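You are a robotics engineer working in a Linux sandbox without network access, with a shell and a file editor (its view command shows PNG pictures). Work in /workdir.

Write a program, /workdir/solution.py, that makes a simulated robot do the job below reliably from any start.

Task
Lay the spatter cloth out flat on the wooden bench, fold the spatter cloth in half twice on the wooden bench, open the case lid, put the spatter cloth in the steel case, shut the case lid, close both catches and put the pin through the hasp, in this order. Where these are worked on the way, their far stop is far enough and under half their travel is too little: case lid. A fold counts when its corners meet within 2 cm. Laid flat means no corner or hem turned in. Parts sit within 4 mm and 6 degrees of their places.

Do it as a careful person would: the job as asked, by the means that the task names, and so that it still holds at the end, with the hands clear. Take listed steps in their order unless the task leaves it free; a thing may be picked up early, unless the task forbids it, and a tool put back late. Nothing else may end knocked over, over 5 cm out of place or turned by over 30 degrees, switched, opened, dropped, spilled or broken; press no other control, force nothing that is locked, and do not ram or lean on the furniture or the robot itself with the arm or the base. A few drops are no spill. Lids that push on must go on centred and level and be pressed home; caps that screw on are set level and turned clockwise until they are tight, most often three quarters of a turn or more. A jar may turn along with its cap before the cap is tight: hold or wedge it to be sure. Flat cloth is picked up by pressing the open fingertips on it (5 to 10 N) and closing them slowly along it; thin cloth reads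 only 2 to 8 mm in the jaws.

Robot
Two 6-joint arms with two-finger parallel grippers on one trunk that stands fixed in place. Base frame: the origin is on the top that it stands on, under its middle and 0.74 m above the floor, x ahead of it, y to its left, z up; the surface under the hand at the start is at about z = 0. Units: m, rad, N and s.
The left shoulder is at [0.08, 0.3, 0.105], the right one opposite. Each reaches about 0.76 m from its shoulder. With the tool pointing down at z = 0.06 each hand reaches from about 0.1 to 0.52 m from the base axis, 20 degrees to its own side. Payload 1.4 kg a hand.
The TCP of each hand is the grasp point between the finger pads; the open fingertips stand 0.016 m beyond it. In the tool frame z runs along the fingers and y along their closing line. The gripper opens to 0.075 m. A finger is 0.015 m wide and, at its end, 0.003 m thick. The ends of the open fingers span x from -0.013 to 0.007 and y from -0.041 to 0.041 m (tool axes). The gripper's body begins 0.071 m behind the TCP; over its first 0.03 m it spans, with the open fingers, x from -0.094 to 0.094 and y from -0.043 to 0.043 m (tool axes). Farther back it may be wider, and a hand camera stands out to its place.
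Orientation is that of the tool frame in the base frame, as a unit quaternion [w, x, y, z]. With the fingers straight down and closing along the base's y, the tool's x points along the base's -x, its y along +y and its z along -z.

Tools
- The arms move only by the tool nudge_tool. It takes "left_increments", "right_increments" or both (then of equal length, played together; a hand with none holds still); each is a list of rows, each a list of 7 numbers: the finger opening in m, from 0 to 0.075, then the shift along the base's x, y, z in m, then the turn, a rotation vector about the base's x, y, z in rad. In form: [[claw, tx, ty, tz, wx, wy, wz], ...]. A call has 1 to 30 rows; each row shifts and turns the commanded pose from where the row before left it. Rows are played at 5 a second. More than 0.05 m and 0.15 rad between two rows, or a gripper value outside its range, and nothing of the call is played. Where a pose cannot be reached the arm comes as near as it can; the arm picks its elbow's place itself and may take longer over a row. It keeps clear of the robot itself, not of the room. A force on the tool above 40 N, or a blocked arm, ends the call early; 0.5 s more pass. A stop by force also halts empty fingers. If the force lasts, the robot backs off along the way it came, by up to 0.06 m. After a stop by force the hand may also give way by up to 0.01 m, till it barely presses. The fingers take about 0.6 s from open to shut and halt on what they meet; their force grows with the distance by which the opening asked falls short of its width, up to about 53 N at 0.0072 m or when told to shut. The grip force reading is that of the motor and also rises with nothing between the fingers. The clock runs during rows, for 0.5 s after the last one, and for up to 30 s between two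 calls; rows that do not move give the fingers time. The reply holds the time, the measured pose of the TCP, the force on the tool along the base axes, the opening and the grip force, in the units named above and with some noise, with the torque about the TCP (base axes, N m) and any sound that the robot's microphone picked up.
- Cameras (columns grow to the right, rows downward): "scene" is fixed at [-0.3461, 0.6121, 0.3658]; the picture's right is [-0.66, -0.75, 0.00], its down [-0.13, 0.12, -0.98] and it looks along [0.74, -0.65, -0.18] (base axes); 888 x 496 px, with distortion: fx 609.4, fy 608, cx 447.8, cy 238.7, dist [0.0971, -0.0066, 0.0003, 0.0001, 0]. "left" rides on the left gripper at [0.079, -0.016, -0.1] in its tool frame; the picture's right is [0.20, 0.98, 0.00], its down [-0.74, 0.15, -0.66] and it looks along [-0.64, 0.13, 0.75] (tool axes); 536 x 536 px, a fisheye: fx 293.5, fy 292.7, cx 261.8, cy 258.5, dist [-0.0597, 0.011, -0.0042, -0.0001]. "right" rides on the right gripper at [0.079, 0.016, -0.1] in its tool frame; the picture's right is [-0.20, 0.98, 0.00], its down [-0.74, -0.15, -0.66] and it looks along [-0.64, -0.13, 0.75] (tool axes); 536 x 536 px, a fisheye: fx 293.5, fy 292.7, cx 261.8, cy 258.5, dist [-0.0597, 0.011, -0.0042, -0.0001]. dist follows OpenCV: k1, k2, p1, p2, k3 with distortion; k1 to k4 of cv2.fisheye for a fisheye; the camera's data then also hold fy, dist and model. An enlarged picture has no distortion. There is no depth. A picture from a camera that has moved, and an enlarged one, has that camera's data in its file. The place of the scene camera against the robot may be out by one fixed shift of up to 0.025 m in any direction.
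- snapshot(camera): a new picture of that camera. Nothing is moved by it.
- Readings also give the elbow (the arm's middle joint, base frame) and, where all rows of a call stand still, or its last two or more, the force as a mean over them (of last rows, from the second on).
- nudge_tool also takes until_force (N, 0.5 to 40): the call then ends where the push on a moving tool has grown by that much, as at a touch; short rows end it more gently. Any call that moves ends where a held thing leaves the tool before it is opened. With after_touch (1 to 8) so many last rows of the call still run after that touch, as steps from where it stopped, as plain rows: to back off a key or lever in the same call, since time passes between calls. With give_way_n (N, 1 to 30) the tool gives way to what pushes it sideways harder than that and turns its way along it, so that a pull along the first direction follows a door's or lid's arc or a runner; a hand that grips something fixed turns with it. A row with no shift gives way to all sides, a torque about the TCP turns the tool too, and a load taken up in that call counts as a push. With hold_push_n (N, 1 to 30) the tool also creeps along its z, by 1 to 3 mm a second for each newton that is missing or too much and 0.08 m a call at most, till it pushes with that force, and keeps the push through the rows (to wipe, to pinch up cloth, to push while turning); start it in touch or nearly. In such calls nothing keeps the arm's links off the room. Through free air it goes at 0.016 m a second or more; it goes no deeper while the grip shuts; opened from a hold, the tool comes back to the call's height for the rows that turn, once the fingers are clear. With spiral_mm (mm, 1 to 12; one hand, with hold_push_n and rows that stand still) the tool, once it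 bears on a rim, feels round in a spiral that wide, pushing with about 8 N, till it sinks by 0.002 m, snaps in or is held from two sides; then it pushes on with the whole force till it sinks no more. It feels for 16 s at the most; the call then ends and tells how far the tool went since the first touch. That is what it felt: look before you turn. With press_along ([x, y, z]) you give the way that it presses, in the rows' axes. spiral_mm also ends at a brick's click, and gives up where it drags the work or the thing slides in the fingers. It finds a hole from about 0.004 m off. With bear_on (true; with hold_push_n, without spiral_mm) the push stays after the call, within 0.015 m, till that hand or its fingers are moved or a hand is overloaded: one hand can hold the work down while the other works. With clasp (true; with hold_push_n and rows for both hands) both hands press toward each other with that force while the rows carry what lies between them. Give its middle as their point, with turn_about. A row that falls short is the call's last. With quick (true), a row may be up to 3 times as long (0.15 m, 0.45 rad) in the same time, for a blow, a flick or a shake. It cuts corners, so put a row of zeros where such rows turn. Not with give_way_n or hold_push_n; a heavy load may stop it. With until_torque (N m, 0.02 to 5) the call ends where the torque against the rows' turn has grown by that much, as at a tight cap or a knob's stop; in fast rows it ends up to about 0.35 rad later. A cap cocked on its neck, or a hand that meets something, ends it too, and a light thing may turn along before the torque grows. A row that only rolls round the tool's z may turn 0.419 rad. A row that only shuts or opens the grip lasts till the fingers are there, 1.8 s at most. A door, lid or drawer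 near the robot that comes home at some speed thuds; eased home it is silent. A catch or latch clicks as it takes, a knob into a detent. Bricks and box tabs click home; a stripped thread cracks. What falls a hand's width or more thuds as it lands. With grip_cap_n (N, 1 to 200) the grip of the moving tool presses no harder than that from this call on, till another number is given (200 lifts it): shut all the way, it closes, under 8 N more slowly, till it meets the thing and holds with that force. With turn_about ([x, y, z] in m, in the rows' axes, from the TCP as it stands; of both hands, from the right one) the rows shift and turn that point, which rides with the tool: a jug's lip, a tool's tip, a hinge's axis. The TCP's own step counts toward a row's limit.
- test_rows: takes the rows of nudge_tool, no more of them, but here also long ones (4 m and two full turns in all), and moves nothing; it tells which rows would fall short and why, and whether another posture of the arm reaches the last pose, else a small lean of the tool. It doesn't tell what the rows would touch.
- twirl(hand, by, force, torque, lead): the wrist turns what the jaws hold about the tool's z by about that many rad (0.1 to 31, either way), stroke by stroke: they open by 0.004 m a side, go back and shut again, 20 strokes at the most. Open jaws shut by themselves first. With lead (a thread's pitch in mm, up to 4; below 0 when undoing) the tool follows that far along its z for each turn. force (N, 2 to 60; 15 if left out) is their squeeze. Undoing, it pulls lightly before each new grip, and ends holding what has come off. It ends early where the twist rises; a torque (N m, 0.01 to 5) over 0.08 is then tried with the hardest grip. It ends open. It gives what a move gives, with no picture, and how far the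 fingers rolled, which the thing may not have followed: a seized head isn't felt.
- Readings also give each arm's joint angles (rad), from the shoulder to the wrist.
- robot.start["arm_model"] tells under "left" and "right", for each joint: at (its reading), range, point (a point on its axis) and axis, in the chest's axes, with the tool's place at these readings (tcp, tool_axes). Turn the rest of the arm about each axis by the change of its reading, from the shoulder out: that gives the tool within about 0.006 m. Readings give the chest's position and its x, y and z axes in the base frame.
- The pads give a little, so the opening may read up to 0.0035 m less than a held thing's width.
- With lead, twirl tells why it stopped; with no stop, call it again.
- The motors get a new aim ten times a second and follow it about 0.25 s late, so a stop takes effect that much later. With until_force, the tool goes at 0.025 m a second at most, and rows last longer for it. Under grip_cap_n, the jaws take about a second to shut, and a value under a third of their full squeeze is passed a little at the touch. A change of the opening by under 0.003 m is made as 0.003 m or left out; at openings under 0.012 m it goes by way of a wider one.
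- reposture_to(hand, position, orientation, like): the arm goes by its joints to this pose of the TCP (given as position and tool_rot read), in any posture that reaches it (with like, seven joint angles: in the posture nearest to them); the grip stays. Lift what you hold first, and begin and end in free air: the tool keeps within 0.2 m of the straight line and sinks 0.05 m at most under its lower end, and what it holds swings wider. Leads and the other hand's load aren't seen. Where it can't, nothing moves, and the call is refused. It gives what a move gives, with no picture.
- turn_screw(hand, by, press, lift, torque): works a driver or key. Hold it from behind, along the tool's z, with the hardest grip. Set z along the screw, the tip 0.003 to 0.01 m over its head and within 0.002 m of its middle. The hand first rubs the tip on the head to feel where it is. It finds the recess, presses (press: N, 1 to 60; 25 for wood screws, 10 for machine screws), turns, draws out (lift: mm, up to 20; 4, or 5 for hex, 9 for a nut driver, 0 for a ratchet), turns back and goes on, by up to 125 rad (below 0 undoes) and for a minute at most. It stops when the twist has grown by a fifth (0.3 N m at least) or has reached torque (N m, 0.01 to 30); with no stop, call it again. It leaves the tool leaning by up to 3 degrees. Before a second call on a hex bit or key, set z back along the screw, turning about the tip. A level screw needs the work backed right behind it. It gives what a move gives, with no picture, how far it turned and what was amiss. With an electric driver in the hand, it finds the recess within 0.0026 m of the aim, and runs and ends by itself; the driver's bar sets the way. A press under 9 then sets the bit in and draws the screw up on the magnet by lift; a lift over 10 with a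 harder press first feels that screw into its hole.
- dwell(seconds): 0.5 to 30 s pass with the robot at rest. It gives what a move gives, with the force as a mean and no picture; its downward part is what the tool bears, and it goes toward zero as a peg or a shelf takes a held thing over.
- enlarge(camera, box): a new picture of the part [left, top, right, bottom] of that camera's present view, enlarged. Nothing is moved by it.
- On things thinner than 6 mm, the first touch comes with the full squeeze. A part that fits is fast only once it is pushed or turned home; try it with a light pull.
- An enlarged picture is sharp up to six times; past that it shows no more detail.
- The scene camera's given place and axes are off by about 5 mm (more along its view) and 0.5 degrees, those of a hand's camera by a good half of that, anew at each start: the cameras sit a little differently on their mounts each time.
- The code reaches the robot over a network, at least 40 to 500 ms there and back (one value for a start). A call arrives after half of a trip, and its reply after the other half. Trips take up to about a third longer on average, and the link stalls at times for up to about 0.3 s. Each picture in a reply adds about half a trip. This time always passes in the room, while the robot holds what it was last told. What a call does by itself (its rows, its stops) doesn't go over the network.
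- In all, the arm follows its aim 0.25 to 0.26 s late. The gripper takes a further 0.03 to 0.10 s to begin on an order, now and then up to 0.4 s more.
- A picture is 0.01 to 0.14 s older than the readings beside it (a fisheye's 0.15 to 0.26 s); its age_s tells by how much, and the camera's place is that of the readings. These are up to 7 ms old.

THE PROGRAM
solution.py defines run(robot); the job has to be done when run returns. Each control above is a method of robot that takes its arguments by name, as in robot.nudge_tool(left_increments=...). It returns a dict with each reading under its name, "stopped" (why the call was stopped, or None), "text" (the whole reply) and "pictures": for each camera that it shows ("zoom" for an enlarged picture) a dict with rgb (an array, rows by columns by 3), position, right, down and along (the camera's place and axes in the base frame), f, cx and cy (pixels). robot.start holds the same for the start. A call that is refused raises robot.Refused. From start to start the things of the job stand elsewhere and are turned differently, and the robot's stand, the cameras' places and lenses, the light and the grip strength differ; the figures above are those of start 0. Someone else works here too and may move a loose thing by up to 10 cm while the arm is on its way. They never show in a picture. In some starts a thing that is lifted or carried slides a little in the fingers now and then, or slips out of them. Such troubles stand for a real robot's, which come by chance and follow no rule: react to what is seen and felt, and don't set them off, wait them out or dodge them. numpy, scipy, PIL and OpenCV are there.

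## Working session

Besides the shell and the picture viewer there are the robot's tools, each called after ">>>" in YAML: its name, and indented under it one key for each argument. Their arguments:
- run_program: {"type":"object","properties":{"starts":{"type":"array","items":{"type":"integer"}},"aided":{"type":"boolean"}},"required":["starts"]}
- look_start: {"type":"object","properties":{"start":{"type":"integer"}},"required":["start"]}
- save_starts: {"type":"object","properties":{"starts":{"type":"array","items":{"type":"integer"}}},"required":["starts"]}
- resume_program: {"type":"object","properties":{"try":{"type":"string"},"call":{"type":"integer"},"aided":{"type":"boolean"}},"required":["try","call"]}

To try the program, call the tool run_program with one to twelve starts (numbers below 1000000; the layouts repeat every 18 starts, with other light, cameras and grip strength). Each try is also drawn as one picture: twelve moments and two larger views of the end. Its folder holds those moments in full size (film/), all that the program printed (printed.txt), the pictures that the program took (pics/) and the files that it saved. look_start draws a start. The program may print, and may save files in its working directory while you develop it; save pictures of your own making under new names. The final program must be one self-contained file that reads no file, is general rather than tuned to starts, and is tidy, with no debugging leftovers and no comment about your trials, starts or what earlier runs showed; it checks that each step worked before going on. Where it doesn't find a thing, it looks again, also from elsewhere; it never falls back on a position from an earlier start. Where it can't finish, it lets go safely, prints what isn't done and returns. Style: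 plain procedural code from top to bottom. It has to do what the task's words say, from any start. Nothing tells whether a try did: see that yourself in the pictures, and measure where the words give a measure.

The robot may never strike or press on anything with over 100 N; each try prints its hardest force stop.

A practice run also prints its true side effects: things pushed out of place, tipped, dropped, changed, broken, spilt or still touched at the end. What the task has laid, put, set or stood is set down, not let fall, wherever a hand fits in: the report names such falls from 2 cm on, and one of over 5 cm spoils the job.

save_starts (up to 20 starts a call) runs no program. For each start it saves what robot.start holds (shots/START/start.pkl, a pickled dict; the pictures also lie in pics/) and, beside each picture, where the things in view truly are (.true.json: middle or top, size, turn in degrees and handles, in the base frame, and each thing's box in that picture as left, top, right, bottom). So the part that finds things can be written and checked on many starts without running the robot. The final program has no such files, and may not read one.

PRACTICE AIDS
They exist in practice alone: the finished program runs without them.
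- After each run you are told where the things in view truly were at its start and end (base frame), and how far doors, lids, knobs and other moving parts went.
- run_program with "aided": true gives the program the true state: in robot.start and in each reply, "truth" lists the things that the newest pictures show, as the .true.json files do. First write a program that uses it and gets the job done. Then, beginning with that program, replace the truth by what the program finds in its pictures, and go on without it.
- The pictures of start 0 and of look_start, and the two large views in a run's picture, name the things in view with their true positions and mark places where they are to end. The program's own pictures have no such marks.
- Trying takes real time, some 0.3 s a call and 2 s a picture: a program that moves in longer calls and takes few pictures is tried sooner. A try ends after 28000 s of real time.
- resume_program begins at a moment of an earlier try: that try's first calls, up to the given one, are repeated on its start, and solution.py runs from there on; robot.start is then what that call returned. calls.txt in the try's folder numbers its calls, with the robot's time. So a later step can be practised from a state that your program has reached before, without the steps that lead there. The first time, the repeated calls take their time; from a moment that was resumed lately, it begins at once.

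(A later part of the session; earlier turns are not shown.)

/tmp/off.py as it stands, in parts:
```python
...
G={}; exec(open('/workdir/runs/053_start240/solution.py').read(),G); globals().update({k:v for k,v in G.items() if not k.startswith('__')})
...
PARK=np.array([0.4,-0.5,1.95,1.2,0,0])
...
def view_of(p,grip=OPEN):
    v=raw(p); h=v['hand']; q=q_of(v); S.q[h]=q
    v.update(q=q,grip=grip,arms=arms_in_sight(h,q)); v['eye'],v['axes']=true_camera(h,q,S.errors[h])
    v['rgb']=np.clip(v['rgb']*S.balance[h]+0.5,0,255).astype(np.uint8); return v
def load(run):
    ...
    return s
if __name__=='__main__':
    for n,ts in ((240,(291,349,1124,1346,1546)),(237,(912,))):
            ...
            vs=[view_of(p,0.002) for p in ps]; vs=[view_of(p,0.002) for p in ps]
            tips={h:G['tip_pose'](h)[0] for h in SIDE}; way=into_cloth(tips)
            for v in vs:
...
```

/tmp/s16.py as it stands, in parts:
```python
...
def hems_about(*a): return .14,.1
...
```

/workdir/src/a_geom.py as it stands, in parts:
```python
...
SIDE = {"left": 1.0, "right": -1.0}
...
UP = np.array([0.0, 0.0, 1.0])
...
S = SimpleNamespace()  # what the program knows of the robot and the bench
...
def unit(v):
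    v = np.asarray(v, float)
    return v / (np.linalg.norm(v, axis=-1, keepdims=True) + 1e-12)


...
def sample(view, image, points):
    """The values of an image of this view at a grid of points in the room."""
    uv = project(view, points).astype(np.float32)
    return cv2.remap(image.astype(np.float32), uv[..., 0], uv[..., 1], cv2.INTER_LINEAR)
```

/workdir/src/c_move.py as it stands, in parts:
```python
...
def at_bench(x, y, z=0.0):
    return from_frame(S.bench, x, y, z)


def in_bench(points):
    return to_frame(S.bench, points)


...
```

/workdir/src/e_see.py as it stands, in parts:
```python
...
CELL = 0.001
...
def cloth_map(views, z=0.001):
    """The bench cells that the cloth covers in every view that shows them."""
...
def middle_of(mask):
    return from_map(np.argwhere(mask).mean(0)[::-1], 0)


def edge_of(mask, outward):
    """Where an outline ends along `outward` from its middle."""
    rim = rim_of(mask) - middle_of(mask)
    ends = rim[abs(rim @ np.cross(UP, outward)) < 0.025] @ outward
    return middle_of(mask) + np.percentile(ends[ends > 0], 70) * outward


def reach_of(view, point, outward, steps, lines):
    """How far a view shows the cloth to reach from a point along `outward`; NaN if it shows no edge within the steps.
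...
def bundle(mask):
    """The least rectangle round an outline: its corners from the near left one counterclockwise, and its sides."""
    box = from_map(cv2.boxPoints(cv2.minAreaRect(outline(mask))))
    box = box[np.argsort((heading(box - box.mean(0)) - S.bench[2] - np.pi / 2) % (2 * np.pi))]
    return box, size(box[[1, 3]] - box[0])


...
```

>>> run_program:
  starts: [246,247,248,250,251,255,257,258,259,260,261,267]

```text
start 246: the program ran to its end; ended at 1524 s after 902 calls; force stops 0; side effects: none; picture: runs/054_start246/film.png
truly, at the start (base frame, m): spatter cloth middle [0.366, -0.316, 0.015], its own corners [[0.4, -0.227, 0.001], [0.465, -0.373, 0.002], [0.353, -0.283, 0.035], [0.268, -0.251, 0.001]], 31% lying open; wooden bench top [0.345, 0.15, 0.0], turned 90.0 degrees; case lid middle [0.42, 0.038, 0.054], turned to -0.0 degrees (shut 0.0, open 102.0); steel case top [0.42, 0.045, 0.004], turned 0.0 degrees; locking pin middle [0.244, 0.079, 0.008], turned 52.0 degrees; clamp nut middle [0.395, 0.282, 0.022], turned -90.0 degrees; clamp strap middle [0.425, 0.34, 0.025], turned -90.0 degrees; bracket rib middle [0.485, 0.29, 0.041], turned -90.0 degrees; clamp nut middle [0.32, 0.282, 0.022], turned -90.0 degrees; heel pin middle [0.31, 0.34, 0.025], turned -90.0 degrees; clamp strap middle [0.425, 0.396, 0.025], turned -90.0 degrees; heel pin middle [0.31, 0.396, 0.025], turned -90.0 degrees; stop pin middle [0.25, 0.284, 0.035], turned -90.0 degrees; stop pin middle [0.25, 0.34, 0.035], turned -90.0 degrees; stop pin middle [0.25, 0.396, 0.035], turned -90.0 degrees; near case catch middle [0.35, -0.103, 0.03], turned to 50.0 degrees (shut 0.0, open 50.0)
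truly, at the end (base frame, m): spatter cloth middle [0.232, -0.324, 0.006], its own corners [[0.184, -0.151, 0.001], [0.408, -0.251, 0.003], [0.305, -0.439, 0.001], [0.168, -0.449, 0.001]], 65% lying open; wooden bench top [0.345, 0.15, 0.0], turned 90.0 degrees; case lid middle [0.42, 0.038, 0.054], turned to -0.0 degrees (shut 0.0, open 102.0); locking pin middle [0.244, 0.079, 0.008], turned 52.0 degrees; stop pin middle [0.25, 0.284, 0.035], turned -90.0 degrees; clamp nut middle [0.32, 0.282, 0.022], turned -90.0 degrees; clamp nut middle [0.395, 0.282, 0.022], turned -90.0 degrees; clamp strap middle [0.425, 0.34, 0.025], turned -90.0 degrees; clamp strap middle [0.425, 0.396, 0.025], turned -90.0 degrees; butt weld sample middle [0.26, -0.489, 0.018], turned -90.0 degrees; bracket rib middle [0.485, 0.29, 0.041], turned -90.0 degrees; tee weld sample middle [0.345, -0.515, 0.022], turned -90.0 degrees; lap weld sample middle [0.26, -0.552, 0.018], turned -90.0 degrees; near case catch middle [0.35, -0.103, 0.03], turned to 50.0 degrees (shut 0.0, open 50.0); corner weld sample middle [0.345, -0.595, 0.022], turned -90.0 degrees; steel case middle [0.406, 0.034, 0.025], turned 0.0 degrees
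truly, parts that move: case lid turns from 0 (shut) to 102 (open) degrees: -0 at the start, -0 to -0 on the way, -0 at the end; near case catch turns from 0 (shut) to 50 (open) degrees: 50 at the start, 48.9 to 50 on the way, 50 at the end; far case catch turns from 0 (shut) to 50 (open) degrees: 50 at the start, 50 to 50 on the way, 50 at the end
  78 s  Done: find the things.
 320 s  The cloth lies flat.
 383 s  Trying again: the ridge was not pinched up well.
 524 s  Trying again: the second ridge came up unevenly.
 591 s  Trying again: the cloth has been moved.
 616 s  Trying again: the cloth has been moved.
 635 s  Trying again: the cloth has been moved.
 654 s  Trying again: the cloth has been moved.
 676 s  Trying again: the cloth has been moved.
 694 s  Trying again: the corners do not meet.
 750 s  Trying again: the top layer was not held alone.
1519 s  Trying again: the cloth does not lie flat.
1522 s  Stopped: the cloth does not come to lie as it should. Not done: lay the cloth flat and fold it twice, open the lid, put the cloth in the case, shut the lid, close the catches, put the pin through the hasp.

start 247: the program ran to its end; ended at 890 s after 520 calls; force stops 0; side effects: none; picture: runs/054_start247/film.png
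truly, at the start (base frame, m): spatter cloth middle [0.361, -0.21, 0.019], its own corners [[0.395, -0.155, 0.001], [0.424, -0.295, 0.001], [0.381, -0.17, 0.022], [0.274, -0.135, 0.001]], 24% lying open; wooden bench top [0.295, 0.25, 0.0], turned 90.0 degrees; case lid middle [0.37, 0.138, 0.054], turned to -0.0 degrees (shut 0.0, open 102.0); steel case top [0.37, 0.145, 0.004], turned 0.0 degrees; locking pin middle [0.31, -0.034, 0.008], turned -85.0 degrees; bracket rib middle [0.435, 0.39, 0.041], turned -90.0 degrees; clamp nut middle [0.345, 0.382, 0.022], turned -90.0 degrees; clamp strap middle [0.375, 0.44, 0.025], turned -90.0 degrees; clamp nut middle [0.27, 0.382, 0.022], turned -90.0 degrees; tee weld sample middle [0.295, -0.415, 0.022], turned -90.0 degrees; steel case middle [0.356, 0.133, 0.025], turned 0.0 degrees; box leaflet middle [0.589, -0.26, 0.133], turned -90.0 degrees; heel pin middle [0.26, 0.44, 0.025], turned -90.0 degrees; clamp strap middle [0.375, 0.496, 0.025], turned -90.0 degrees; butt weld sample middle [0.21, -0.389, 0.018], turned -90.0 degrees; stop pin middle [0.2, 0.384, 0.035], turned -90.0 degrees
truly, at the end (base frame, m): wooden bench top [0.295, 0.25, 0.0], turned 90.0 degrees; case lid middle [0.37, 0.138, 0.054], turned to -0.0 degrees (shut 0.0, open 102.0); locking pin middle [0.37, 0.02, 0.05], turned 121.0 degrees; stop pin middle [0.2, 0.384, 0.035], turned -90.0 degrees; clamp nut middle [0.27, 0.382, 0.022], turned -90.0 degrees; butt weld sample middle [0.21, -0.389, 0.018], turned -90.0 degrees; tee weld sample middle [0.295, -0.415, 0.022], turned -90.0 degrees; clamp nut middle [0.345, 0.382, 0.022], turned -90.0 degrees; stop pin middle [0.2, 0.44, 0.035], turned -90.0 degrees; lap weld sample middle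 [0.21, -0.452, 0.018], turned -90.0 degrees; clamp strap middle [0.375, 0.44, 0.025], turned -90.0 degrees; bracket rib middle [0.435, 0.39, 0.041], turned -90.0 degrees; heel pin middle [0.26, 0.496, 0.025], turned -90.0 degrees; stop pin middle [0.2, 0.496, 0.035], turned -90.0 degrees; corner weld sample middle [0.295, -0.495, 0.022], turned -90.0 degrees; pipe weld sample middle [0.21, -0.518, 0.022], turned -90.0 degrees
truly, parts that move: case lid turns from 0 (shut) to 102 (open) degrees: -0 at the start, -0 to 102 on the way, -0 at the end; near case catch turns from 0 (shut) to 50 (open) degrees: 50 at the start, 0 to 50 on the way, 0 at the end; far case catch turns from 0 (shut) to 50 (open) degrees: 50 at the start, -0 to 50 on the way, 0 at the end
 132 s  Done: find the things.
 480 s  The cloth lies flat.
 625 s  Done: lay the cloth flat and fold it twice.
 658 s  Done: open the lid.
 726 s  Done: put the cloth in the case.
 765 s  Done: shut the lid.
 790 s  Done: close the catches.
 884 s  Done: put the pin through the hasp.

start 248: the program ran to its end; ended at 1042 s after 590 calls; force stops 2, the hardest at 47 N; side effects: none; picture: runs/054_start248/film.png
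truly, at the start (base frame, m): spatter cloth middle [0.247, -0.263, 0.019], its own corners [[0.269, -0.196, 0.001], [0.327, -0.336, 0.001], [0.301, -0.287, 0.027], [0.137, -0.184, 0.001]], 27% lying open; wooden bench top [0.245, 0.2, 0.0], turned 90.0 degrees; case lid middle [0.32, 0.088, 0.054], turned to -0.0 degrees (shut 0.0, open 102.0); steel case top [0.32, 0.095, 0.004], turned 0.0 degrees; locking pin middle [0.139, 0.125, 0.008], turned -170.0 degrees; bracket rib middle [0.385, 0.34, 0.041], turned -90.0 degrees; box leaflet middle [0.539, -0.31, 0.133], turned -90.0 degrees; clamp nut middle [0.295, 0.332, 0.022], turned -90.0 degrees; clamp strap middle [0.325, 0.39, 0.025], turned -90.0 degrees; clamp strap middle [0.325, 0.446, 0.025], turned -90.0 degrees; clamp nut middle [0.22, 0.332, 0.022], turned -90.0 degrees; heel pin middle [0.21, 0.39, 0.025], turned -90.0 degrees; steel case middle [0.306, 0.083, 0.025], turned 0.0 degrees; tee weld sample middle [0.245, -0.465, 0.022], turned -90.0 degrees; heel pin middle [0.21, 0.446, 0.025], turned -90.0 degrees; far case catch middle [0.39, -0.053, 0.03], turned to 50.0 degrees (shut 0.0, open 50.0)
truly, at the end (base frame, m): wooden bench top [0.245, 0.2, 0.0], turned 90.0 degrees; case lid middle [0.326, 0.088, 0.054], turned to -0.0 degrees (shut 0.0, open 102.0); steel case top [0.326, 0.094, 0.004], turned -1.0 degrees; locking pin middle [0.324, -0.032, 0.05], turned 110.0 degrees; clamp nut middle [0.295, 0.332, 0.022], turned -90.0 degrees; clamp nut middle [0.22, 0.332, 0.022], turned -90.0 degrees; heel pin middle [0.21, 0.39, 0.025], turned -90.0 degrees; stop pin middle [0.15, 0.334, 0.035], turned -90.0 degrees; clamp strap middle [0.325, 0.39, 0.025], turned -90.0 degrees; bracket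 rib middle [0.385, 0.34, 0.041], turned -90.0 degrees; stop pin middle [0.15, 0.39, 0.035], turned -90.0 degrees; heel pin middle [0.21, 0.446, 0.025], turned -90.0 degrees; clamp strap middle [0.325, 0.446, 0.025], turned -90.0 degrees; stop pin middle [0.15, 0.446, 0.035], turned -90.0 degrees; tee weld sample middle [0.245, -0.465, 0.022], turned -90.0 degrees; butt weld sample middle [0.16, -0.439, 0.018], turned -90.0 degrees
truly, parts that move: case lid turns from 0 (shut) to 102 (open) degrees: -0 at the start, -0 to 102 on the way, -0 at the end; far case catch turns from 0 (shut) to 50 (open) degrees: 50 at the start, 0 to 50 on the way, 0 at the end; near case catch turns from 0 (shut) to 50 (open) degrees: 50 at the start, 0 to 50 on the way, 0 at the end
  87 s  Done: find the things.
 336 s  The cloth lies flat.
 394 s  Trying again: the ridge was not pinched up well.
 455 s  Trying again: the ridge was not pinched up well.
 486 s  Trying again: the ridge was off the middle.
 586 s  The cloth lies flat.
 728 s  Done: lay the cloth flat and fold it twice.
 768 s  Done: open the lid.
 836 s  Done: put the cloth in the case.
 877 s  Done: shut the lid.
 900 s  Done: close the catches.
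 913 s  Trying again: the pin has been moved.
 938 s  Trying again: the pin was missed.
1035 s  Done: put the pin through the hasp.

start 250: the program ran to its end; ended at 1570 s after 763 calls; force stops 0; side effects: none; picture: runs/054_start250/film.png
truly, at the start (base frame, m): spatter cloth middle [0.264, -0.169, 0.017], its own corners [[0.328, -0.117, 0.001], [0.316, -0.266, 0.001], [0.319, -0.186, 0.047], [0.198, -0.063, 0.001]], 28% lying open; wooden bench top [0.245, 0.25, 0.0], turned 90.0 degrees; case lid middle [0.32, 0.138, 0.054], turned to -0.0 degrees (shut 0.0, open 102.0); steel case top [0.32, 0.145, 0.004], turned 0.0 degrees; locking pin middle [0.174, 0.155, 0.008], turned -119.0 degrees; bracket rib middle [0.385, 0.39, 0.041], turned -90.0 degrees; box leaflet middle [0.539, -0.26, 0.133], turned -90.0 degrees; clamp nut middle [0.295, 0.382, 0.022], turned -90.0 degrees; clamp strap middle [0.325, 0.44, 0.025], turned -90.0 degrees; steel case middle [0.306, 0.133, 0.025], turned 0.0 degrees; clamp nut middle [0.22, 0.382, 0.022], turned -90.0 degrees; tee weld sample middle [0.245, -0.415, 0.022], turned -90.0 degrees; clamp strap middle [0.325, 0.496, 0.025], turned -90.0 degrees; heel pin middle [0.21, 0.44, 0.025], turned -90.0 degrees; corner weld sample middle [0.245, -0.495, 0.022], turned -90.0 degrees; stop pin middle [0.15, 0.384, 0.035], turned -90.0 degrees
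truly, at the end (base frame, m): spatter cloth middle [0.257, -0.192, 0.005], its own corners [[0.3, -0.364, 0.007], [0.215, -0.321, 0.004], [0.142, -0.033, 0.001], [0.43, -0.1, 0.001]], 71% lying open; wooden bench top [0.245, 0.25, 0.0], turned 90.0 degrees; case lid middle [0.32, 0.138, 0.054], turned to -0.0 degrees (shut 0.0, open 102.0); locking pin middle [0.174, 0.155, 0.008], turned -119.0 degrees; clamp nut middle [0.295, 0.382, 0.022], turned -90.0 degrees; clamp nut middle [0.22, 0.382, 0.022], turned -90.0 degrees; stop pin middle [0.15, 0.384, 0.035], turned -90.0 degrees; heel pin middle [0.21, 0.44, 0.025], turned -90.0 degrees; bracket rib middle [0.385, 0.39, 0.041], turned -90.0 degrees; clamp strap middle [0.325, 0.44, 0.025], turned -90.0 degrees; stop pin middle [0.15, 0.44, 0.035], turned -90.0 degrees; near case catch middle [0.25, -0.003, 0.03], turned to 50.0 degrees (shut 0.0, open 50.0); heel pin middle [0.21, 0.496, 0.025], turned -90.0 degrees; clamp strap middle [0.325, 0.496, 0.025], turned -90.0 degrees; stop pin middle [0.15, 0.496, 0.035], turned -90.0 degrees; butt weld sample middle [0.16, -0.389, 0.018], turned -90.0 degrees
truly, parts that move: case lid turns from 0 (shut) to 102 (open) degrees: -0 at the start, -0 to -0 on the way, -0 at the end; near case catch turns from 0 (shut) to 50 (open) degrees: 50 at the start, 50 to 50 on the way, 50 at the end; far case catch turns from 0 (shut) to 50 (open) degrees: 50 at the start, 50 to 50 on the way, 50 at the end
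  91 s  Done: find the things.
 363 s  The cloth lies flat.
 503 s  Trying again: the second ridge came up unevenly.
 635 s  Trying again: the second ridge came up unevenly.
 712 s  Trying again: the cloth has been moved.
 742 s  Trying again: the cloth has been moved.
 771 s  Trying again: the cloth has been moved.
 798 s  Trying again: the cloth has been moved.
 821 s  Trying again: the corners do not meet.
 880 s  Trying again: the top layer was not held alone.
1564 s  Trying again: the cloth does not lie flat.
1568 s  Stopped: the cloth does not come to lie as it should. Not done: lay the cloth flat and fold it twice, open the lid, put the cloth in the case, shut the lid, close the catches, put the pin through the hasp.

start 251: the program ran to its end; ended at 1555 s after 771 calls; force stops 0; side effects: none; picture: runs/054_start251/film.png
truly, at the start (base frame, m): spatter cloth middle [0.3, -0.147, 0.019], its own corners [[0.337, -0.094, 0.001], [0.374, -0.229, 0.001], [0.361, -0.15, 0.062], [0.203, -0.057, 0.001]], 27% lying open; wooden bench top [0.245, 0.3, 0.0], turned 90.0 degrees; case lid middle [0.32, 0.188, 0.054], turned to -0.0 degrees (shut 0.0, open 102.0); steel case top [0.32, 0.195, 0.004], turned 0.0 degrees; locking pin middle [0.078, 0.104, 0.008], turned -110.0 degrees; bracket rib middle [0.385, 0.44, 0.041], turned -90.0 degrees; box leaflet middle [0.539, -0.21, 0.133], turned -90.0 degrees; steel case middle [0.306, 0.183, 0.025], turned 0.0 degrees; clamp nut middle [0.295, 0.432, 0.022], turned -90.0 degrees; tee weld sample middle [0.245, -0.365, 0.022], turned -90.0 degrees; clamp strap middle [0.325, 0.49, 0.025], turned -90.0 degrees; corner weld sample middle [0.245, -0.445, 0.022], turned -90.0 degrees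; clamp nut middle [0.22, 0.432, 0.022], turned -90.0 degrees; far case catch middle [0.39, 0.047, 0.03], turned to 50.0 degrees (shut 0.0, open 50.0); butt weld sample middle [0.16, -0.339, 0.018], turned -90.0 degrees; clamp strap middle [0.325, 0.546, 0.025], turned -90.0 degrees
truly, at the end (base frame, m): spatter cloth middle [0.379, -0.16, 0.014], its own corners [[0.398, 0.0, 0.001], [0.395, -0.105, 0.001], [0.381, -0.295, 0.037], [0.39, -0.277, 0.049]], 32% lying open; wooden bench top [0.245, 0.3, 0.0], turned 90.0 degrees; case lid middle [0.32, 0.188, 0.054], turned to -0.0 degrees (shut 0.0, open 102.0); locking pin middle [0.078, 0.104, 0.008], turned -110.0 degrees; far case catch middle [0.39, 0.047, 0.03], turned to 50.0 degrees (shut 0.0, open 50.0); near case catch middle [0.25, 0.047, 0.03], turned to 50.0 degrees (shut 0.0, open 50.0); box leaflet middle [0.539, -0.21, 0.133], turned -90.0 degrees; tee weld sample middle [0.245, -0.365, 0.022], turned -90.0 degrees; steel case middle [0.306, 0.183, 0.025], turned 0.0 degrees; butt weld sample middle [0.16, -0.339, 0.018], turned -90.0 degrees; corner weld sample middle [0.245, -0.445, 0.022], turned -90.0 degrees; lap weld sample middle [0.16, -0.402, 0.018], turned -90.0 degrees; pipe weld sample middle [0.16, -0.468, 0.022], turned -90.0 degrees
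truly, parts that move: case lid turns from 0 (shut) to 102 (open) degrees: -0 at the start, -0 to -0 on the way, -0 at the end; far case catch turns from 0 (shut) to 50 (open) degrees: 50 at the start, 50 to 50 on the way, 50 at the end; near case catch turns from 0 (shut) to 50 (open) degrees: 50 at the start, 50 to 50 on the way, 50 at the end
  89 s  Done: find the things.
1340 s  The cloth lies flat.
1455 s  Trying again: not both layers were pinched up.
1474 s  Trying again: the corners do not meet.
1550 s  Stopped: the cloth does not come to lie as it should. Not done: lay the cloth flat and fold it twice, open the lid, put the cloth in the case, shut the lid, close the catches, put the pin through the hasp.

start 255: the program ran to its end; ended at 1401 s after 671 calls; force stops 0; side effects: none; picture: runs/054_start255/film.png
truly, at the start (base frame, m): spatter cloth middle [0.31, -0.273, 0.018], its own corners [[0.346, -0.193, 0.001], [0.409, -0.331, 0.001], [0.328, -0.26, 0.047], [0.194, -0.226, 0.001]], 29% lying open; wooden bench top [0.295, 0.15, 0.0], turned 90.0 degrees; case lid middle [0.37, 0.038, 0.054], turned to -0.0 degrees (shut 0.0, open 102.0); steel case top [0.37, 0.045, 0.004], turned 0.0 degrees; locking pin middle [0.133, 0.003, 0.008], turned -171.0 degrees; bracket rib middle [0.435, 0.29, 0.041], turned -90.0 degrees; clamp strap middle [0.375, 0.34, 0.025], turned -90.0 degrees; clamp nut middle [0.345, 0.282, 0.022], turned -90.0 degrees; clamp strap middle [0.375, 0.396, 0.025], turned -90.0 degrees; clamp nut middle [0.27, 0.282, 0.022], turned -90.0 degrees; heel pin middle [0.26, 0.34, 0.025], turned -90.0 degrees; heel pin middle [0.26, 0.396, 0.025], turned -90.0 degrees; box leaflet middle [0.589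, -0.36, 0.133], turned -90.0 degrees; stop pin middle [0.2, 0.284, 0.035], turned -90.0 degrees; stop pin middle [0.2, 0.34, 0.035], turned -90.0 degrees; far case catch middle [0.44, -0.103, 0.03], turned to 50.0 degrees (shut 0.0, open 50.0)
truly, at the end (base frame, m): wooden bench top [0.295, 0.15, 0.0], turned 90.0 degrees; case lid middle [0.37, 0.038, 0.054], turned to -0.0 degrees (shut 0.0, open 102.0); steel case top [0.37, 0.045, 0.004], turned 0.0 degrees; locking pin middle [0.37, -0.081, 0.05], turned 114.0 degrees; stop pin middle [0.2, 0.284, 0.035], turned -90.0 degrees; clamp nut middle [0.27, 0.282, 0.022], turned -90.0 degrees; clamp nut middle [0.345, 0.282, 0.022], turned -90.0 degrees; bracket rib middle [0.435, 0.29, 0.041], turned -90.0 degrees; butt weld sample middle [0.21, -0.489, 0.018], turned -90.0 degrees; tee weld sample middle [0.295, -0.515, 0.022], turned -90.0 degrees; near case catch middle [0.3, -0.081, 0.047], turned to 0.0 degrees (shut 0.0, open 50.0); lap weld sample middle [0.21, -0.552, 0.018], turned -90.0 degrees; corner weld sample middle [0.295, -0.595, 0.022], turned -90.0 degrees; far case catch middle [0.44, -0.081, 0.047], turned to 0.0 degrees (shut 0.0, open 50.0); box leaflet middle [0.589, -0.36, 0.133], turned -90.0 degrees; steel case middle [0.356, 0.034, 0.025], turned 0.0 degrees
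truly, parts that move: case lid turns from 0 (shut) to 102 (open) degrees: -0 at the start, -0 to 102 on the way, -0 at the end; far case catch turns from 0 (shut) to 50 (open) degrees: 50 at the start, -0 to 50 on the way, 0 at the end; near case catch turns from 0 (shut) to 50 (open) degrees: 50 at the start, 0 to 50 on the way, 0 at the end
 100 s  Done: find the things.
 900 s  The cloth lies flat.
1080 s  Done: lay the cloth flat and fold it twice.
1129 s  Done: open the lid.
1213 s  Done: put the cloth in the case.
1258 s  Done: shut the lid.
1288 s  Done: close the catches.
1394 s  Done: put the pin through the hasp.

start 257: the program ran to its end; ended at 1985 s after 1135 calls; force stops 0; side effects: none; picture: runs/054_start257/film.png
truly, at the start (base frame, m): spatter cloth middle [0.294, -0.177, 0.019], its own corners [[0.355, -0.13, 0.001], [0.34, -0.278, 0.001], [0.326, -0.223, 0.036], [0.23, -0.07, 0.001]], 27% lying open; wooden bench top [0.245, 0.2, 0.0], turned 90.0 degrees; case lid middle [0.32, 0.088, 0.054], turned to -0.0 degrees (shut 0.0, open 102.0); steel case top [0.32, 0.095, 0.004], turned 0.0 degrees; locking pin middle [0.11, 0.028, 0.008], turned 2.0 degrees; bracket rib middle [0.385, 0.34, 0.041], turned -90.0 degrees; box leaflet middle [0.539, -0.31, 0.133], turned -90.0 degrees; clamp nut middle [0.295, 0.332, 0.022], turned -90.0 degrees; clamp strap middle [0.325, 0.39, 0.025], turned -90.0 degrees; clamp strap middle [0.325, 0.446, 0.025], turned -90.0 degrees; clamp nut middle [0.22, 0.332, 0.022], turned -90.0 degrees; heel pin middle [0.21, 0.39, 0.025], turned -90.0 degrees; steel case middle [0.306, 0.083, 0.025], turned 0.0 degrees; tee weld sample middle [0.245, -0.465, 0.022], turned -90.0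 degrees; heel pin middle [0.21, 0.446, 0.025], turned -90.0 degrees; far case catch middle [0.39, -0.053, 0.03], turned to 50.0 degrees (shut 0.0, open 50.0)
truly, at the end (base frame, m): case lid middle [0.32, 0.088, 0.054], turned to -0.0 degrees (shut 0.0, open 102.0); locking pin middle [0.32, -0.032, 0.05], turned 130.0 degrees; clamp nut middle [0.295, 0.332, 0.022], turned -90.0 degrees; clamp nut middle [0.22, 0.332, 0.022], turned -90.0 degrees; stop pin middle [0.15, 0.334, 0.035], turned -90.0 degrees; clamp strap middle [0.325, 0.39, 0.025], turned -90.0 degrees; bracket rib middle [0.385, 0.34, 0.041], turned -90.0 degrees; stop pin middle [0.15, 0.39, 0.035], turned -90.0 degrees; clamp strap middle [0.325, 0.446, 0.025], turned -90.0 degrees; stop pin middle [0.15, 0.446, 0.035], turned -90.0 degrees; tee weld sample middle [0.245, -0.465, 0.022], turned -90.0 degrees; butt weld sample middle [0.16, -0.439, 0.018], turned -90.0 degrees; lap weld sample middle [0.16, -0.502, 0.018], turned -90.0 degrees; corner weld sample middle [0.245, -0.545, 0.022], turned -90.0 degrees; box leaflet middle [0.539, -0.31, 0.133], turned -90.0 degrees; steel case middle [0.306, 0.084, 0.025], turned 0.0 degrees
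truly, parts that move: case lid turns from 0 (shut) to 102 (open) degrees: -0 at the start, -0 to 102 on the way, -0 at the end; far case catch turns from 0 (shut) to 50 (open) degrees: 50 at the start, -0 to 50 on the way, 0 at the end; near case catch turns from 0 (shut) to 50 (open) degrees: 50 at the start, 0 to 50 on the way, 0 at the end
  94 s  Done: find the things.
 305 s  The cloth lies flat.
 419 s  Trying again: the second ridge came up unevenly.
 546 s  Trying again: the second ridge came up unevenly.
 606 s  Trying again: the corners do not meet.
1574 s  The cloth lies flat.
1724 s  Done: lay the cloth flat and fold it twice.
1761 s  Done: open the lid.
1829 s  Done: put the cloth in the case.
1870 s  Done: shut the lid.
1893 s  Done: close the catches.
1978 s  Done: put the pin through the hasp.

start 258: the program ran to its end; ended at 1521 s after 846 calls; force stops 0; side effects: none; picture: runs/054_start258/film.png
truly, at the start (base frame, m): spatter cloth middle [0.368, -0.192, 0.018], its own corners [[0.412, -0.129, 0.001], [0.441, -0.28, 0.001], [0.406, -0.24, 0.039], [0.276, -0.101, 0.001]], 29% lying open; wooden bench top [0.345, 0.2, 0.0], turned 90.0 degrees; case lid middle [0.42, 0.088, 0.054], turned to -0.0 degrees (shut 0.0, open 102.0); steel case top [0.42, 0.095, 0.004], turned 0.0 degrees; locking pin middle [0.229, 0.214, 0.008], turned 146.0 degrees; clamp nut middle [0.395, 0.332, 0.022], turned -90.0 degrees; clamp nut middle [0.32, 0.332, 0.022], turned -90.0 degrees; bracket rib middle [0.485, 0.34, 0.041], turned -90.0 degrees; clamp strap middle [0.425, 0.39, 0.025], turned -90.0 degrees; heel pin middle [0.31, 0.39, 0.025], turned -90.0 degrees; stop pin middle [0.25, 0.334, 0.035], turned -90.0 degrees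; clamp strap middle [0.425, 0.446, 0.025], turned -90.0 degrees; stop pin middle [0.25, 0.39, 0.035], turned -90.0 degrees; heel pin middle [0.31, 0.446, 0.025], turned -90.0 degrees; tee weld sample middle [0.345, -0.465, 0.022], turned -90.0 degrees; stop pin middle [0.25, 0.446, 0.035], turned -90.0 degrees
truly, at the end (base frame, m): spatter cloth middle [0.301, -0.216, 0.002], its own corners [[0.436, -0.053, 0.006], [0.145, -0.089, 0.001], [0.16, -0.38, 0.007], [0.461, -0.353, 0.001]], 99% lying open; wooden bench top [0.345, 0.2, 0.0], turned 90.0 degrees; case lid middle [0.42, 0.088, 0.054], turned to -0.0 degrees (shut 0.0, open 102.0); locking pin middle [0.229, 0.214, 0.008], turned 146.0 degrees; stop pin middle [0.25, 0.334, 0.035], turned -90.0 degrees; stop pin middle [0.25, 0.39, 0.035], turned -90.0 degrees; clamp nut middle [0.32, 0.332, 0.022], turned -90.0 degrees; heel pin middle [0.31, 0.39, 0.025], turned -90.0 degrees; stop pin middle [0.25, 0.446, 0.035], turned -90.0 degrees; heel pin middle [0.31, 0.446, 0.025], turned -90.0 degrees; clamp nut middle [0.395, 0.332, 0.022], turned -90.0 degrees; near case catch middle [0.35, -0.053, 0.03], turned to 50.0 degrees (shut 0.0, open 50.0); clamp strap middle [0.425, 0.39, 0.025], turned -90.0 degrees; clamp strap middle [0.425, 0.446, 0.025], turned -90.0 degrees; bracket rib middle [0.485, 0.34, 0.041], turned -90.0 degrees; butt weld sample middle [0.26, -0.439, 0.018], turned -90.0 degrees
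truly, parts that move: case lid turns from 0 (shut) to 102 (open) degrees: -0 at the start, -0 to -0 on the way, -0 at the end; near case catch turns from 0 (shut) to 50 (open) degrees: 50 at the start, 50 to 50 on the way, 50 at the end; far case catch turns from 0 (shut) to 50 (open) degrees: 50 at the start, 50 to 50 on the way, 50 at the end
  90 s  Done: find the things.
1516 s  Trying again: the cloth does not lie flat.
1519 s  Stopped: the cloth does not come to lie as it should. Not done: lay the cloth flat and fold it twice, open the lid, put the cloth in the case, shut the lid, close the catches, put the pin through the hasp.

start 259: the program ran to its end; ended at 1001 s after 493 calls; force stops 0; side effects: none; picture: runs/054_start259/film.png
truly, at the start (base frame, m): spatter cloth middle [0.381, -0.283, 0.021], its own corners [[0.446, -0.232, 0.002], [0.417, -0.383, 0.001], [0.398, -0.347, 0.066], [0.313, -0.163, 0.004]], 28% lying open; wooden bench top [0.345, 0.15, 0.0], turned 90.0 degrees; case lid middle [0.42, 0.038, 0.054], turned to -0.0 degrees (shut 0.0, open 102.0); steel case top [0.42, 0.045, 0.004], turned 0.0 degrees; locking pin middle [0.248, 0.154, 0.008], turned 152.0 degrees; clamp nut middle [0.395, 0.282, 0.022], turned -90.0 degrees; clamp strap middle [0.425, 0.34, 0.025], turned -90.0 degrees; bracket rib middle [0.485, 0.29, 0.041], turned -90.0 degrees; clamp nut middle [0.32, 0.282, 0.022], turned -90.0 degrees; heel pin middle [0.31, 0.34, 0.025], turned -90.0 degrees; clamp strap middle [0.425, 0.396, 0.025], turned -90.0 degrees; heel pin middle [0.31, 0.396, 0.025], turned -90.0 degrees; stop pin middle [0.25, 0.284, 0.035], turned -90.0 degrees; stop pin middle [0.25, 0.34, 0.035], turned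 -90.0 degrees; stop pin middle [0.25, 0.396, 0.035], turned -90.0 degrees; near case catch middle [0.35, -0.103, 0.03], turned to 50.0 degrees (shut 0.0, open 50.0)
truly, at the end (base frame, m): case lid middle [0.42, 0.039, 0.054], turned to -0.0 degrees (shut 0.0, open 102.0); steel case top [0.42, 0.045, 0.004], turned 0.0 degrees; locking pin middle [0.421, -0.081, 0.05], turned -161.0 degrees; stop pin middle [0.25, 0.34, 0.035], turned -90.0 degrees; stop pin middle [0.25, 0.284, 0.035], turned -90.0 degrees; heel pin middle [0.31, 0.34, 0.025], turned -90.0 degrees; stop pin middle [0.25, 0.396, 0.035], turned -90.0 degrees; clamp nut middle [0.32, 0.282, 0.022], turned -90.0 degrees; heel pin middle [0.31, 0.396, 0.025], turned -90.0 degrees; clamp nut middle [0.395, 0.282, 0.022], turned -90.0 degrees; clamp strap middle [0.425, 0.34, 0.025], turned -90.0 degrees; butt weld sample middle [0.26, -0.489, 0.018], turned -90.0 degrees; clamp strap middle [0.425, 0.396, 0.025], turned -90.0 degrees; bracket rib middle [0.485, 0.29, 0.041], turned -90.0 degrees; tee weld sample middle [0.345, -0.515, 0.022], turned -90.0 degrees; lap weld sample middle [0.26, -0.552, 0.018], turned -90.0 degrees
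truly, parts that move: case lid turns from 0 (shut) to 102 (open) degrees: -0 at the start, -0 to 102 on the way, -0 at the end; near case catch turns from 0 (shut) to 50 (open) degrees: 50 at the start, 0 to 50 on the way, 0 at the end; far case catch turns from 0 (shut) to 50 (open) degrees: 50 at the start, -0 to 50 on the way, 0 at the end
 100 s  Done: find the things.
 440 s  The cloth lies flat.
 608 s  Done: lay the cloth flat and fold it twice.
 659 s  Done: open the lid.
 735 s  Done: put the cloth in the case.
 780 s  Done: shut the lid.
 810 s  Done: close the catches.
 888 s  Trying again: the right arm met something on its way.
 995 s  Done: put the pin through the hasp.

start 260: the program ran to its end; ended at 1015 s after 579 calls; force stops 0; side effects: none; picture: runs/054_start260/film.png
truly, at the start (base frame, m): spatter cloth middle [0.272, -0.174, 0.015], its own corners [[0.309, -0.096, 0.001], [0.373, -0.231, 0.002], [0.261, -0.129, 0.036], [0.171, -0.112, 0.001]], 30% lying open; wooden bench top [0.245, 0.25, 0.0], turned 90.0 degrees; case lid middle [0.32, 0.138, 0.054], turned to -0.0 degrees (shut 0.0, open 102.0); steel case top [0.32, 0.145, 0.004], turned 0.0 degrees; locking pin middle [0.156, 0.009, 0.008], turned -34.0 degrees; bracket rib middle [0.385, 0.39, 0.041], turned -90.0 degrees; box leaflet middle [0.539, -0.26, 0.133], turned -90.0 degrees; clamp nut middle [0.295, 0.382, 0.022], turned -90.0 degrees; clamp strap middle [0.325, 0.44, 0.025], turned -90.0 degrees; steel case middle [0.306, 0.133, 0.025], turned 0.0 degrees; clamp nut middle [0.22, 0.382, 0.022], turned -90.0 degrees; tee weld sample middle [0.245, -0.415, 0.022], turned -90.0 degrees; clamp strap middle [0.325, 0.496, 0.025], turned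 -90.0 degrees; heel pin middle [0.21, 0.44, 0.025], turned -90.0 degrees; corner weld sample middle [0.245, -0.495, 0.022], turned -90.0 degrees; stop pin middle [0.15, 0.384, 0.035], turned -90.0 degrees
truly, at the end (base frame, m): wooden bench top [0.245, 0.25, 0.0], turned 90.0 degrees; case lid middle [0.32, 0.138, 0.054], turned to -0.0 degrees (shut 0.0, open 102.0); locking pin middle [0.321, 0.02, 0.05], turned 174.0 degrees; clamp nut middle [0.295, 0.382, 0.022], turned -90.0 degrees; clamp nut middle [0.22, 0.382, 0.022], turned -90.0 degrees; tee weld sample middle [0.245, -0.415, 0.022], turned -90.0 degrees; stop pin middle [0.15, 0.384, 0.035], turned -90.0 degrees; bracket rib middle [0.385, 0.39, 0.041], turned -90.0 degrees; butt weld sample middle [0.16, -0.389, 0.018], turned -90.0 degrees; heel pin middle [0.21, 0.44, 0.025], turned -90.0 degrees; clamp strap middle [0.325, 0.44, 0.025], turned -90.0 degrees; stop pin middle [0.15, 0.44, 0.035], turned -90.0 degrees; lap weld sample middle [0.16, -0.452, 0.018], turned -90.0 degrees; corner weld sample middle [0.245, -0.495, 0.022], turned -90.0 degrees; heel pin middle [0.21, 0.496, 0.025], turned -90.0 degrees; steel case middle [0.306, 0.134, 0.025], turned 0.0 degrees
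truly, parts that move: case lid turns from 0 (shut) to 102 (open) degrees: -0 at the start, -0 to 102 on the way, -0 at the end; near case catch turns from 0 (shut) to 50 (open) degrees: 50 at the start, 0 to 50 on the way, 0 at the end; far case catch turns from 0 (shut) to 50 (open) degrees: 50 at the start, -0 to 50 on the way, 0 at the end
  82 s  Done: find the things.
 370 s  The cloth lies flat.
 424 s  Trying again: the ridge was not pinched up well.
 634 s  The cloth lies flat.
 766 s  Done: lay the cloth flat and fold it twice.
 800 s  Done: open the lid.
 859 s  Done: put the cloth in the case.
 900 s  Done: shut the lid.
 924 s  Done: close the catches.
1009 s  Done: put the pin through the hasp.

start 261: the program ran to its end; ended at 1530 s after 793 calls; force stops 0; side effects: none; picture: runs/054_start261/film.png
truly, at the start (base frame, m): spatter cloth middle [0.333, -0.223, 0.017], its own corners [[0.349, -0.159, 0.001], [0.426, -0.289, 0.001], [0.328, -0.169, 0.022], [0.223, -0.171, 0.001]], 27% lying open; wooden bench top [0.295, 0.2, 0.0], turned 90.0 degrees; case lid middle [0.37, 0.088, 0.054], turned to -0.0 degrees (shut 0.0, open 102.0); steel case top [0.37, 0.095, 0.004], turned 0.0 degrees; locking pin middle [0.316, -0.084, 0.008], turned -116.0 degrees; bracket rib middle [0.435, 0.34, 0.041], turned -90.0 degrees; clamp nut middle [0.345, 0.332, 0.022], turned -90.0 degrees; clamp strap middle [0.375, 0.39, 0.025], turned -90.0 degrees; clamp nut middle [0.27, 0.332, 0.022], turned -90.0 degrees; clamp strap middle [0.375, 0.446, 0.025], turned -90.0 degrees; heel pin middle [0.26, 0.39, 0.025], turned -90.0 degrees; box leaflet middle [0.589, -0.31, 0.133], turned -90.0 degrees; stop pin middle [0.2, 0.334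, 0.035], turned -90.0 degrees; heel pin middle [0.26, 0.446, 0.025], turned -90.0 degrees; tee weld sample middle [0.295, -0.465, 0.022], turned -90.0 degrees; stop pin middle [0.2, 0.39, 0.035], turned -90.0 degrees
truly, at the end (base frame, m): spatter cloth middle [0.333, -0.229, 0.004], its own corners [[0.461, -0.315, 0.009], [0.475, -0.183, 0.001], [0.212, -0.087, 0.009], [0.277, -0.185, 0.003]], 55% lying open; wooden bench top [0.295, 0.2, 0.0], turned 90.0 degrees; case lid middle [0.37, 0.088, 0.054], turned to -0.0 degrees (shut 0.0, open 102.0); locking pin middle [0.183, 0.07, 0.007], turned -1.0 degrees; stop pin middle [0.2, 0.334, 0.035], turned -90.0 degrees; clamp nut middle [0.27, 0.332, 0.022], turned -90.0 degrees; heel pin middle [0.26, 0.39, 0.025], turned -90.0 degrees; clamp nut middle [0.345, 0.332, 0.022], turned -90.0 degrees; clamp strap middle [0.375, 0.39, 0.025], turned -90.0 degrees; bracket rib middle [0.435, 0.34, 0.041], turned -90.0 degrees; clamp strap middle [0.375, 0.446, 0.025], turned -90.0 degrees; butt weld sample middle [0.21, -0.439, 0.018], turned -90.0 degrees; near case catch middle [0.3, -0.053, 0.03], turned to 50.0 degrees (shut 0.0, open 50.0); tee weld sample middle [0.295, -0.465, 0.022], turned -90.0 degrees; steel case middle [0.356, 0.083, 0.025], turned 0.0 degrees; lap weld sample middle [0.21, -0.502, 0.018], turned -90.0 degrees
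truly, parts that move: case lid turns from 0 (shut) to 102 (open) degrees: -0 at the start, -0 to -0 on the way, -0 at the end; near case catch turns from 0 (shut) to 50 (open) degrees: 50 at the start, 50 to 50 on the way, 50 at the end; far case catch turns from 0 (shut) to 50 (open) degrees: 50 at the start, 50 to 50 on the way, 50 at the end
 137 s  Done: find the things.
1525 s  Trying again: the cloth does not lie flat.
1528 s  Stopped: the cloth does not come to lie as it should. Not done: lay the cloth flat and fold it twice, open the lid, put the cloth in the case, shut the lid, close the catches, put the pin through the hasp.

start 267: the program ran to its end; ended at 809 s after 450 calls; force stops 0; side effects: none; picture: runs/054_start267/film.png
truly, at the start (base frame, m): spatter cloth middle [0.264, -0.205, 0.019], its own corners [[0.334, -0.161, 0.001], [0.322, -0.313, 0.001], [0.307, -0.221, 0.034], [0.185, -0.127, 0.001]], 28% lying open; wooden bench top [0.245, 0.2, 0.0], turned 90.0 degrees; case lid middle [0.32, 0.088, 0.054], turned to -0.0 degrees (shut 0.0, open 102.0); steel case top [0.32, 0.095, 0.004], turned 0.0 degrees; locking pin middle [0.08, 0.165, 0.008], turned 109.0 degrees; bracket rib middle [0.385, 0.34, 0.041], turned -90.0 degrees; box leaflet middle [0.539, -0.31, 0.133], turned -90.0 degrees; clamp nut middle [0.295, 0.332, 0.022], turned -90.0 degrees; clamp strap middle [0.325, 0.39, 0.025], turned -90.0 degrees; clamp strap middle [0.325, 0.446, 0.025], turned -90.0 degrees; clamp nut middle [0.22, 0.332, 0.022], turned -90.0 degrees; heel pin middle [0.21, 0.39, 0.025], turned -90.0 degrees; steel case middle [0.306, 0.083, 0.025], turned 0.0 degrees; tee weld sample middle [0.245, -0.465, 0.022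], turned -90.0 degrees; heel pin middle [0.21, 0.446, 0.025], turned -90.0 degrees; stop pin middle [0.15, 0.334, 0.035], turned -90.0 degrees
truly, at the end (base frame, m): case lid middle [0.32, 0.088, 0.054], turned to -0.0 degrees (shut 0.0, open 102.0); locking pin middle [0.32, -0.03, 0.05], turned 127.0 degrees; clamp nut middle [0.295, 0.332, 0.022], turned -90.0 degrees; clamp nut middle [0.22, 0.332, 0.022], turned -90.0 degrees; heel pin middle [0.21, 0.39, 0.025], turned -90.0 degrees; clamp strap middle [0.325, 0.39, 0.025], turned -90.0 degrees; stop pin middle [0.15, 0.334, 0.035], turned -90.0 degrees; bracket rib middle [0.385, 0.34, 0.041], turned -90.0 degrees; stop pin middle [0.15, 0.39, 0.035], turned -90.0 degrees; heel pin middle [0.21, 0.446, 0.025], turned -90.0 degrees; clamp strap middle [0.325, 0.446, 0.025], turned -90.0 degrees; tee weld sample middle [0.245, -0.465, 0.022], turned -90.0 degrees; stop pin middle [0.15, 0.446, 0.035], turned -90.0 degrees; butt weld sample middle [0.16, -0.439, 0.018], turned -90.0 degrees; lap weld sample middle [0.16, -0.502, 0.018], turned -90.0 degrees; box leaflet middle [0.539, -0.31, 0.133], turned -90.0 degrees
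truly, parts that move: case lid turns from 0 (shut) to 102 (open) degrees: -0 at the start, -0 to 102 on the way, -0 at the end; near case catch turns from 0 (shut) to 50 (open) degrees: 50 at the start, 0 to 50 on the way, 0 at the end; far case catch turns from 0 (shut) to 50 (open) degrees: 50 at the start, -0 to 50 on the way, 0 at the end
  91 s  Done: find the things.
 338 s  The cloth lies flat.
 503 s  Done: lay the cloth flat and fold it twice.
 543 s  Done: open the lid.
 613 s  Done: put the cloth in the case.
 652 s  Done: shut the lid.
 675 s  Done: close the catches.
 803 s  Done: put the pin through the hasp.
```

```bash
cd /workdir; cat > /tmp/off9.py <<'E'
exec(open('/tmp/off.py').read().split("if __name__")[0])
n=int(sys.argv[1]); run=f'runs/054_start{n}'; s=load(run); tiles=[]
def top(v,x0,x1,y0,y1,px,lab):
    g=at_bench(np.linspace(x1,x0,px)[:,None],np.linspace(y1,y0,px),0.003)
    im=np.stack([sample(v,v['rgb'][...,k].astype(np.float32),g) for k in range(3)],-1).astype(np.uint8).copy()
    cv2.putText(im,lab,(2,14),0,0.5,(255,255,255)); return im
for l in open(run+'/printed.txt'):
    t0=float(l.split()[0])
    if 'cloth has been moved' in l:
        ps=[x for x in s if x[0][1]<t0+0.6][-2:]
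        S.q={h:PARK*[SIDE[h],1,1,1,1,1] for h in SIDE}
        sv=view_of(ps[0][1]); v=view_of(ps[1][1],0.068)
        vs=[view_of(p) for (c,t),p in s if t0-30<t<ps[1][0][1]][-3:]; mask=cloth_map(vs); v=view_of(ps[1][1],0.068)
        box=bundle(mask)[0]; way,across=unit(box[1]-box[0]),unit(box[3]-box[0]); crease=edge_of(mask,-across)
        b,a=hems_about(v,way,across,np.arange(0.01,0.12,0.005),0.03)
        off=(G['tip_pose']('right')[0]-crease)@way+(a-b)/2
        eo=reach_of(v,crease,-across,np.arange(-0.03,0.036,CELL),np.arange(-0.07,0.071,0.005)[:,None]*np.cross(UP,across))
        print(n,t0,'sides',bundle(mask)[1].round(3),'b %.0f a %.0f off %.0f edge %.0f'%(1000*b,1000*a,1000*off,1000*eo),'crease',in_bench(crease).round(3))
        if len(tiles)<2: tiles+=[top(sv,-0.3,0.1,-0.53,-0.13,400,f'{n} {t0}'),top(v,-0.3,0.1,-0.53,-0.13,400,'hover')]
    if 'fold it twice.' in l and 'Done' in l:
        ps=[x for x in s if x[0][1]<t0+0.6][-2:]; S.q={h:PARK*[SIDE[h],1,1,1,1,1] for h in SIDE}
        vs=[view_of(p) for _,p in ps]; c=in_bench(middle_of(cloth_map(vs)))
        tiles+=[top(vs[0],c[0]-.1,c[0]+.1,c[1]-.1,c[1]+.1,400,f'{n} 2px=1mm')]
for i,t in enumerate(tiles): Image.fromarray(t).save(f'/tmp/t_{n}_{i}.png')
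E
rm -f /tmp/t_*.png; for n in 246 250 247 248 255 257 259 260 267; do OMP_NUM_THREADS=1 timeout 70 python3 /tmp/off9.py $n > /tmp/o$n.txt 2>&1 & done; wait; cat /tmp/o246.txt /tmp/o250.txt | grep -v ^case; python3 - <<'E'
import glob
from PIL import Image
fs=sorted(glob.glob('/tmp/t_*.png')); im=Image.new('RGB',(1600,1200))
for i,f in enumerate(fs): im.paste(Image.open(f),(i%4*400,i//4*400))
im.save('/tmp/m.png')
E
```

```text
246 591.0 sides [0.313 0.158] b 150 a nan off nan edge 6 crease [-0.27  -0.329  0.   ]
246 616.0 sides [0.312 0.157] b 146 a nan off nan edge 4 crease [-0.27  -0.329  0.   ]
246 635.0 sides [0.312 0.156] b 151 a nan off nan edge 6 crease [-0.27 -0.33  0.  ]
246 654.0 sides [0.31  0.158] b 151 a nan off nan edge 5 crease [-0.27  -0.329  0.   ]
246 676.0 sides [0.313 0.156] b 146 a nan off nan edge 5 crease [-0.27  -0.329  0.   ]
250 712.0 sides [0.315 0.156] b nan a 158 off nan edge 4 crease [-0.227 -0.325  0.   ]
250 742.0 sides [0.315 0.156] b nan a 163 off nan edge 5 crease [-0.227 -0.323  0.   ]
250 771.0 sides [0.314 0.158] b 185 a nan off nan edge 1 crease [-0.229 -0.324  0.   ]
250 798.0 sides [0.314 0.158] b nan a 176 off nan edge 2 crease [-0.228 -0.326  0.   ]
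```

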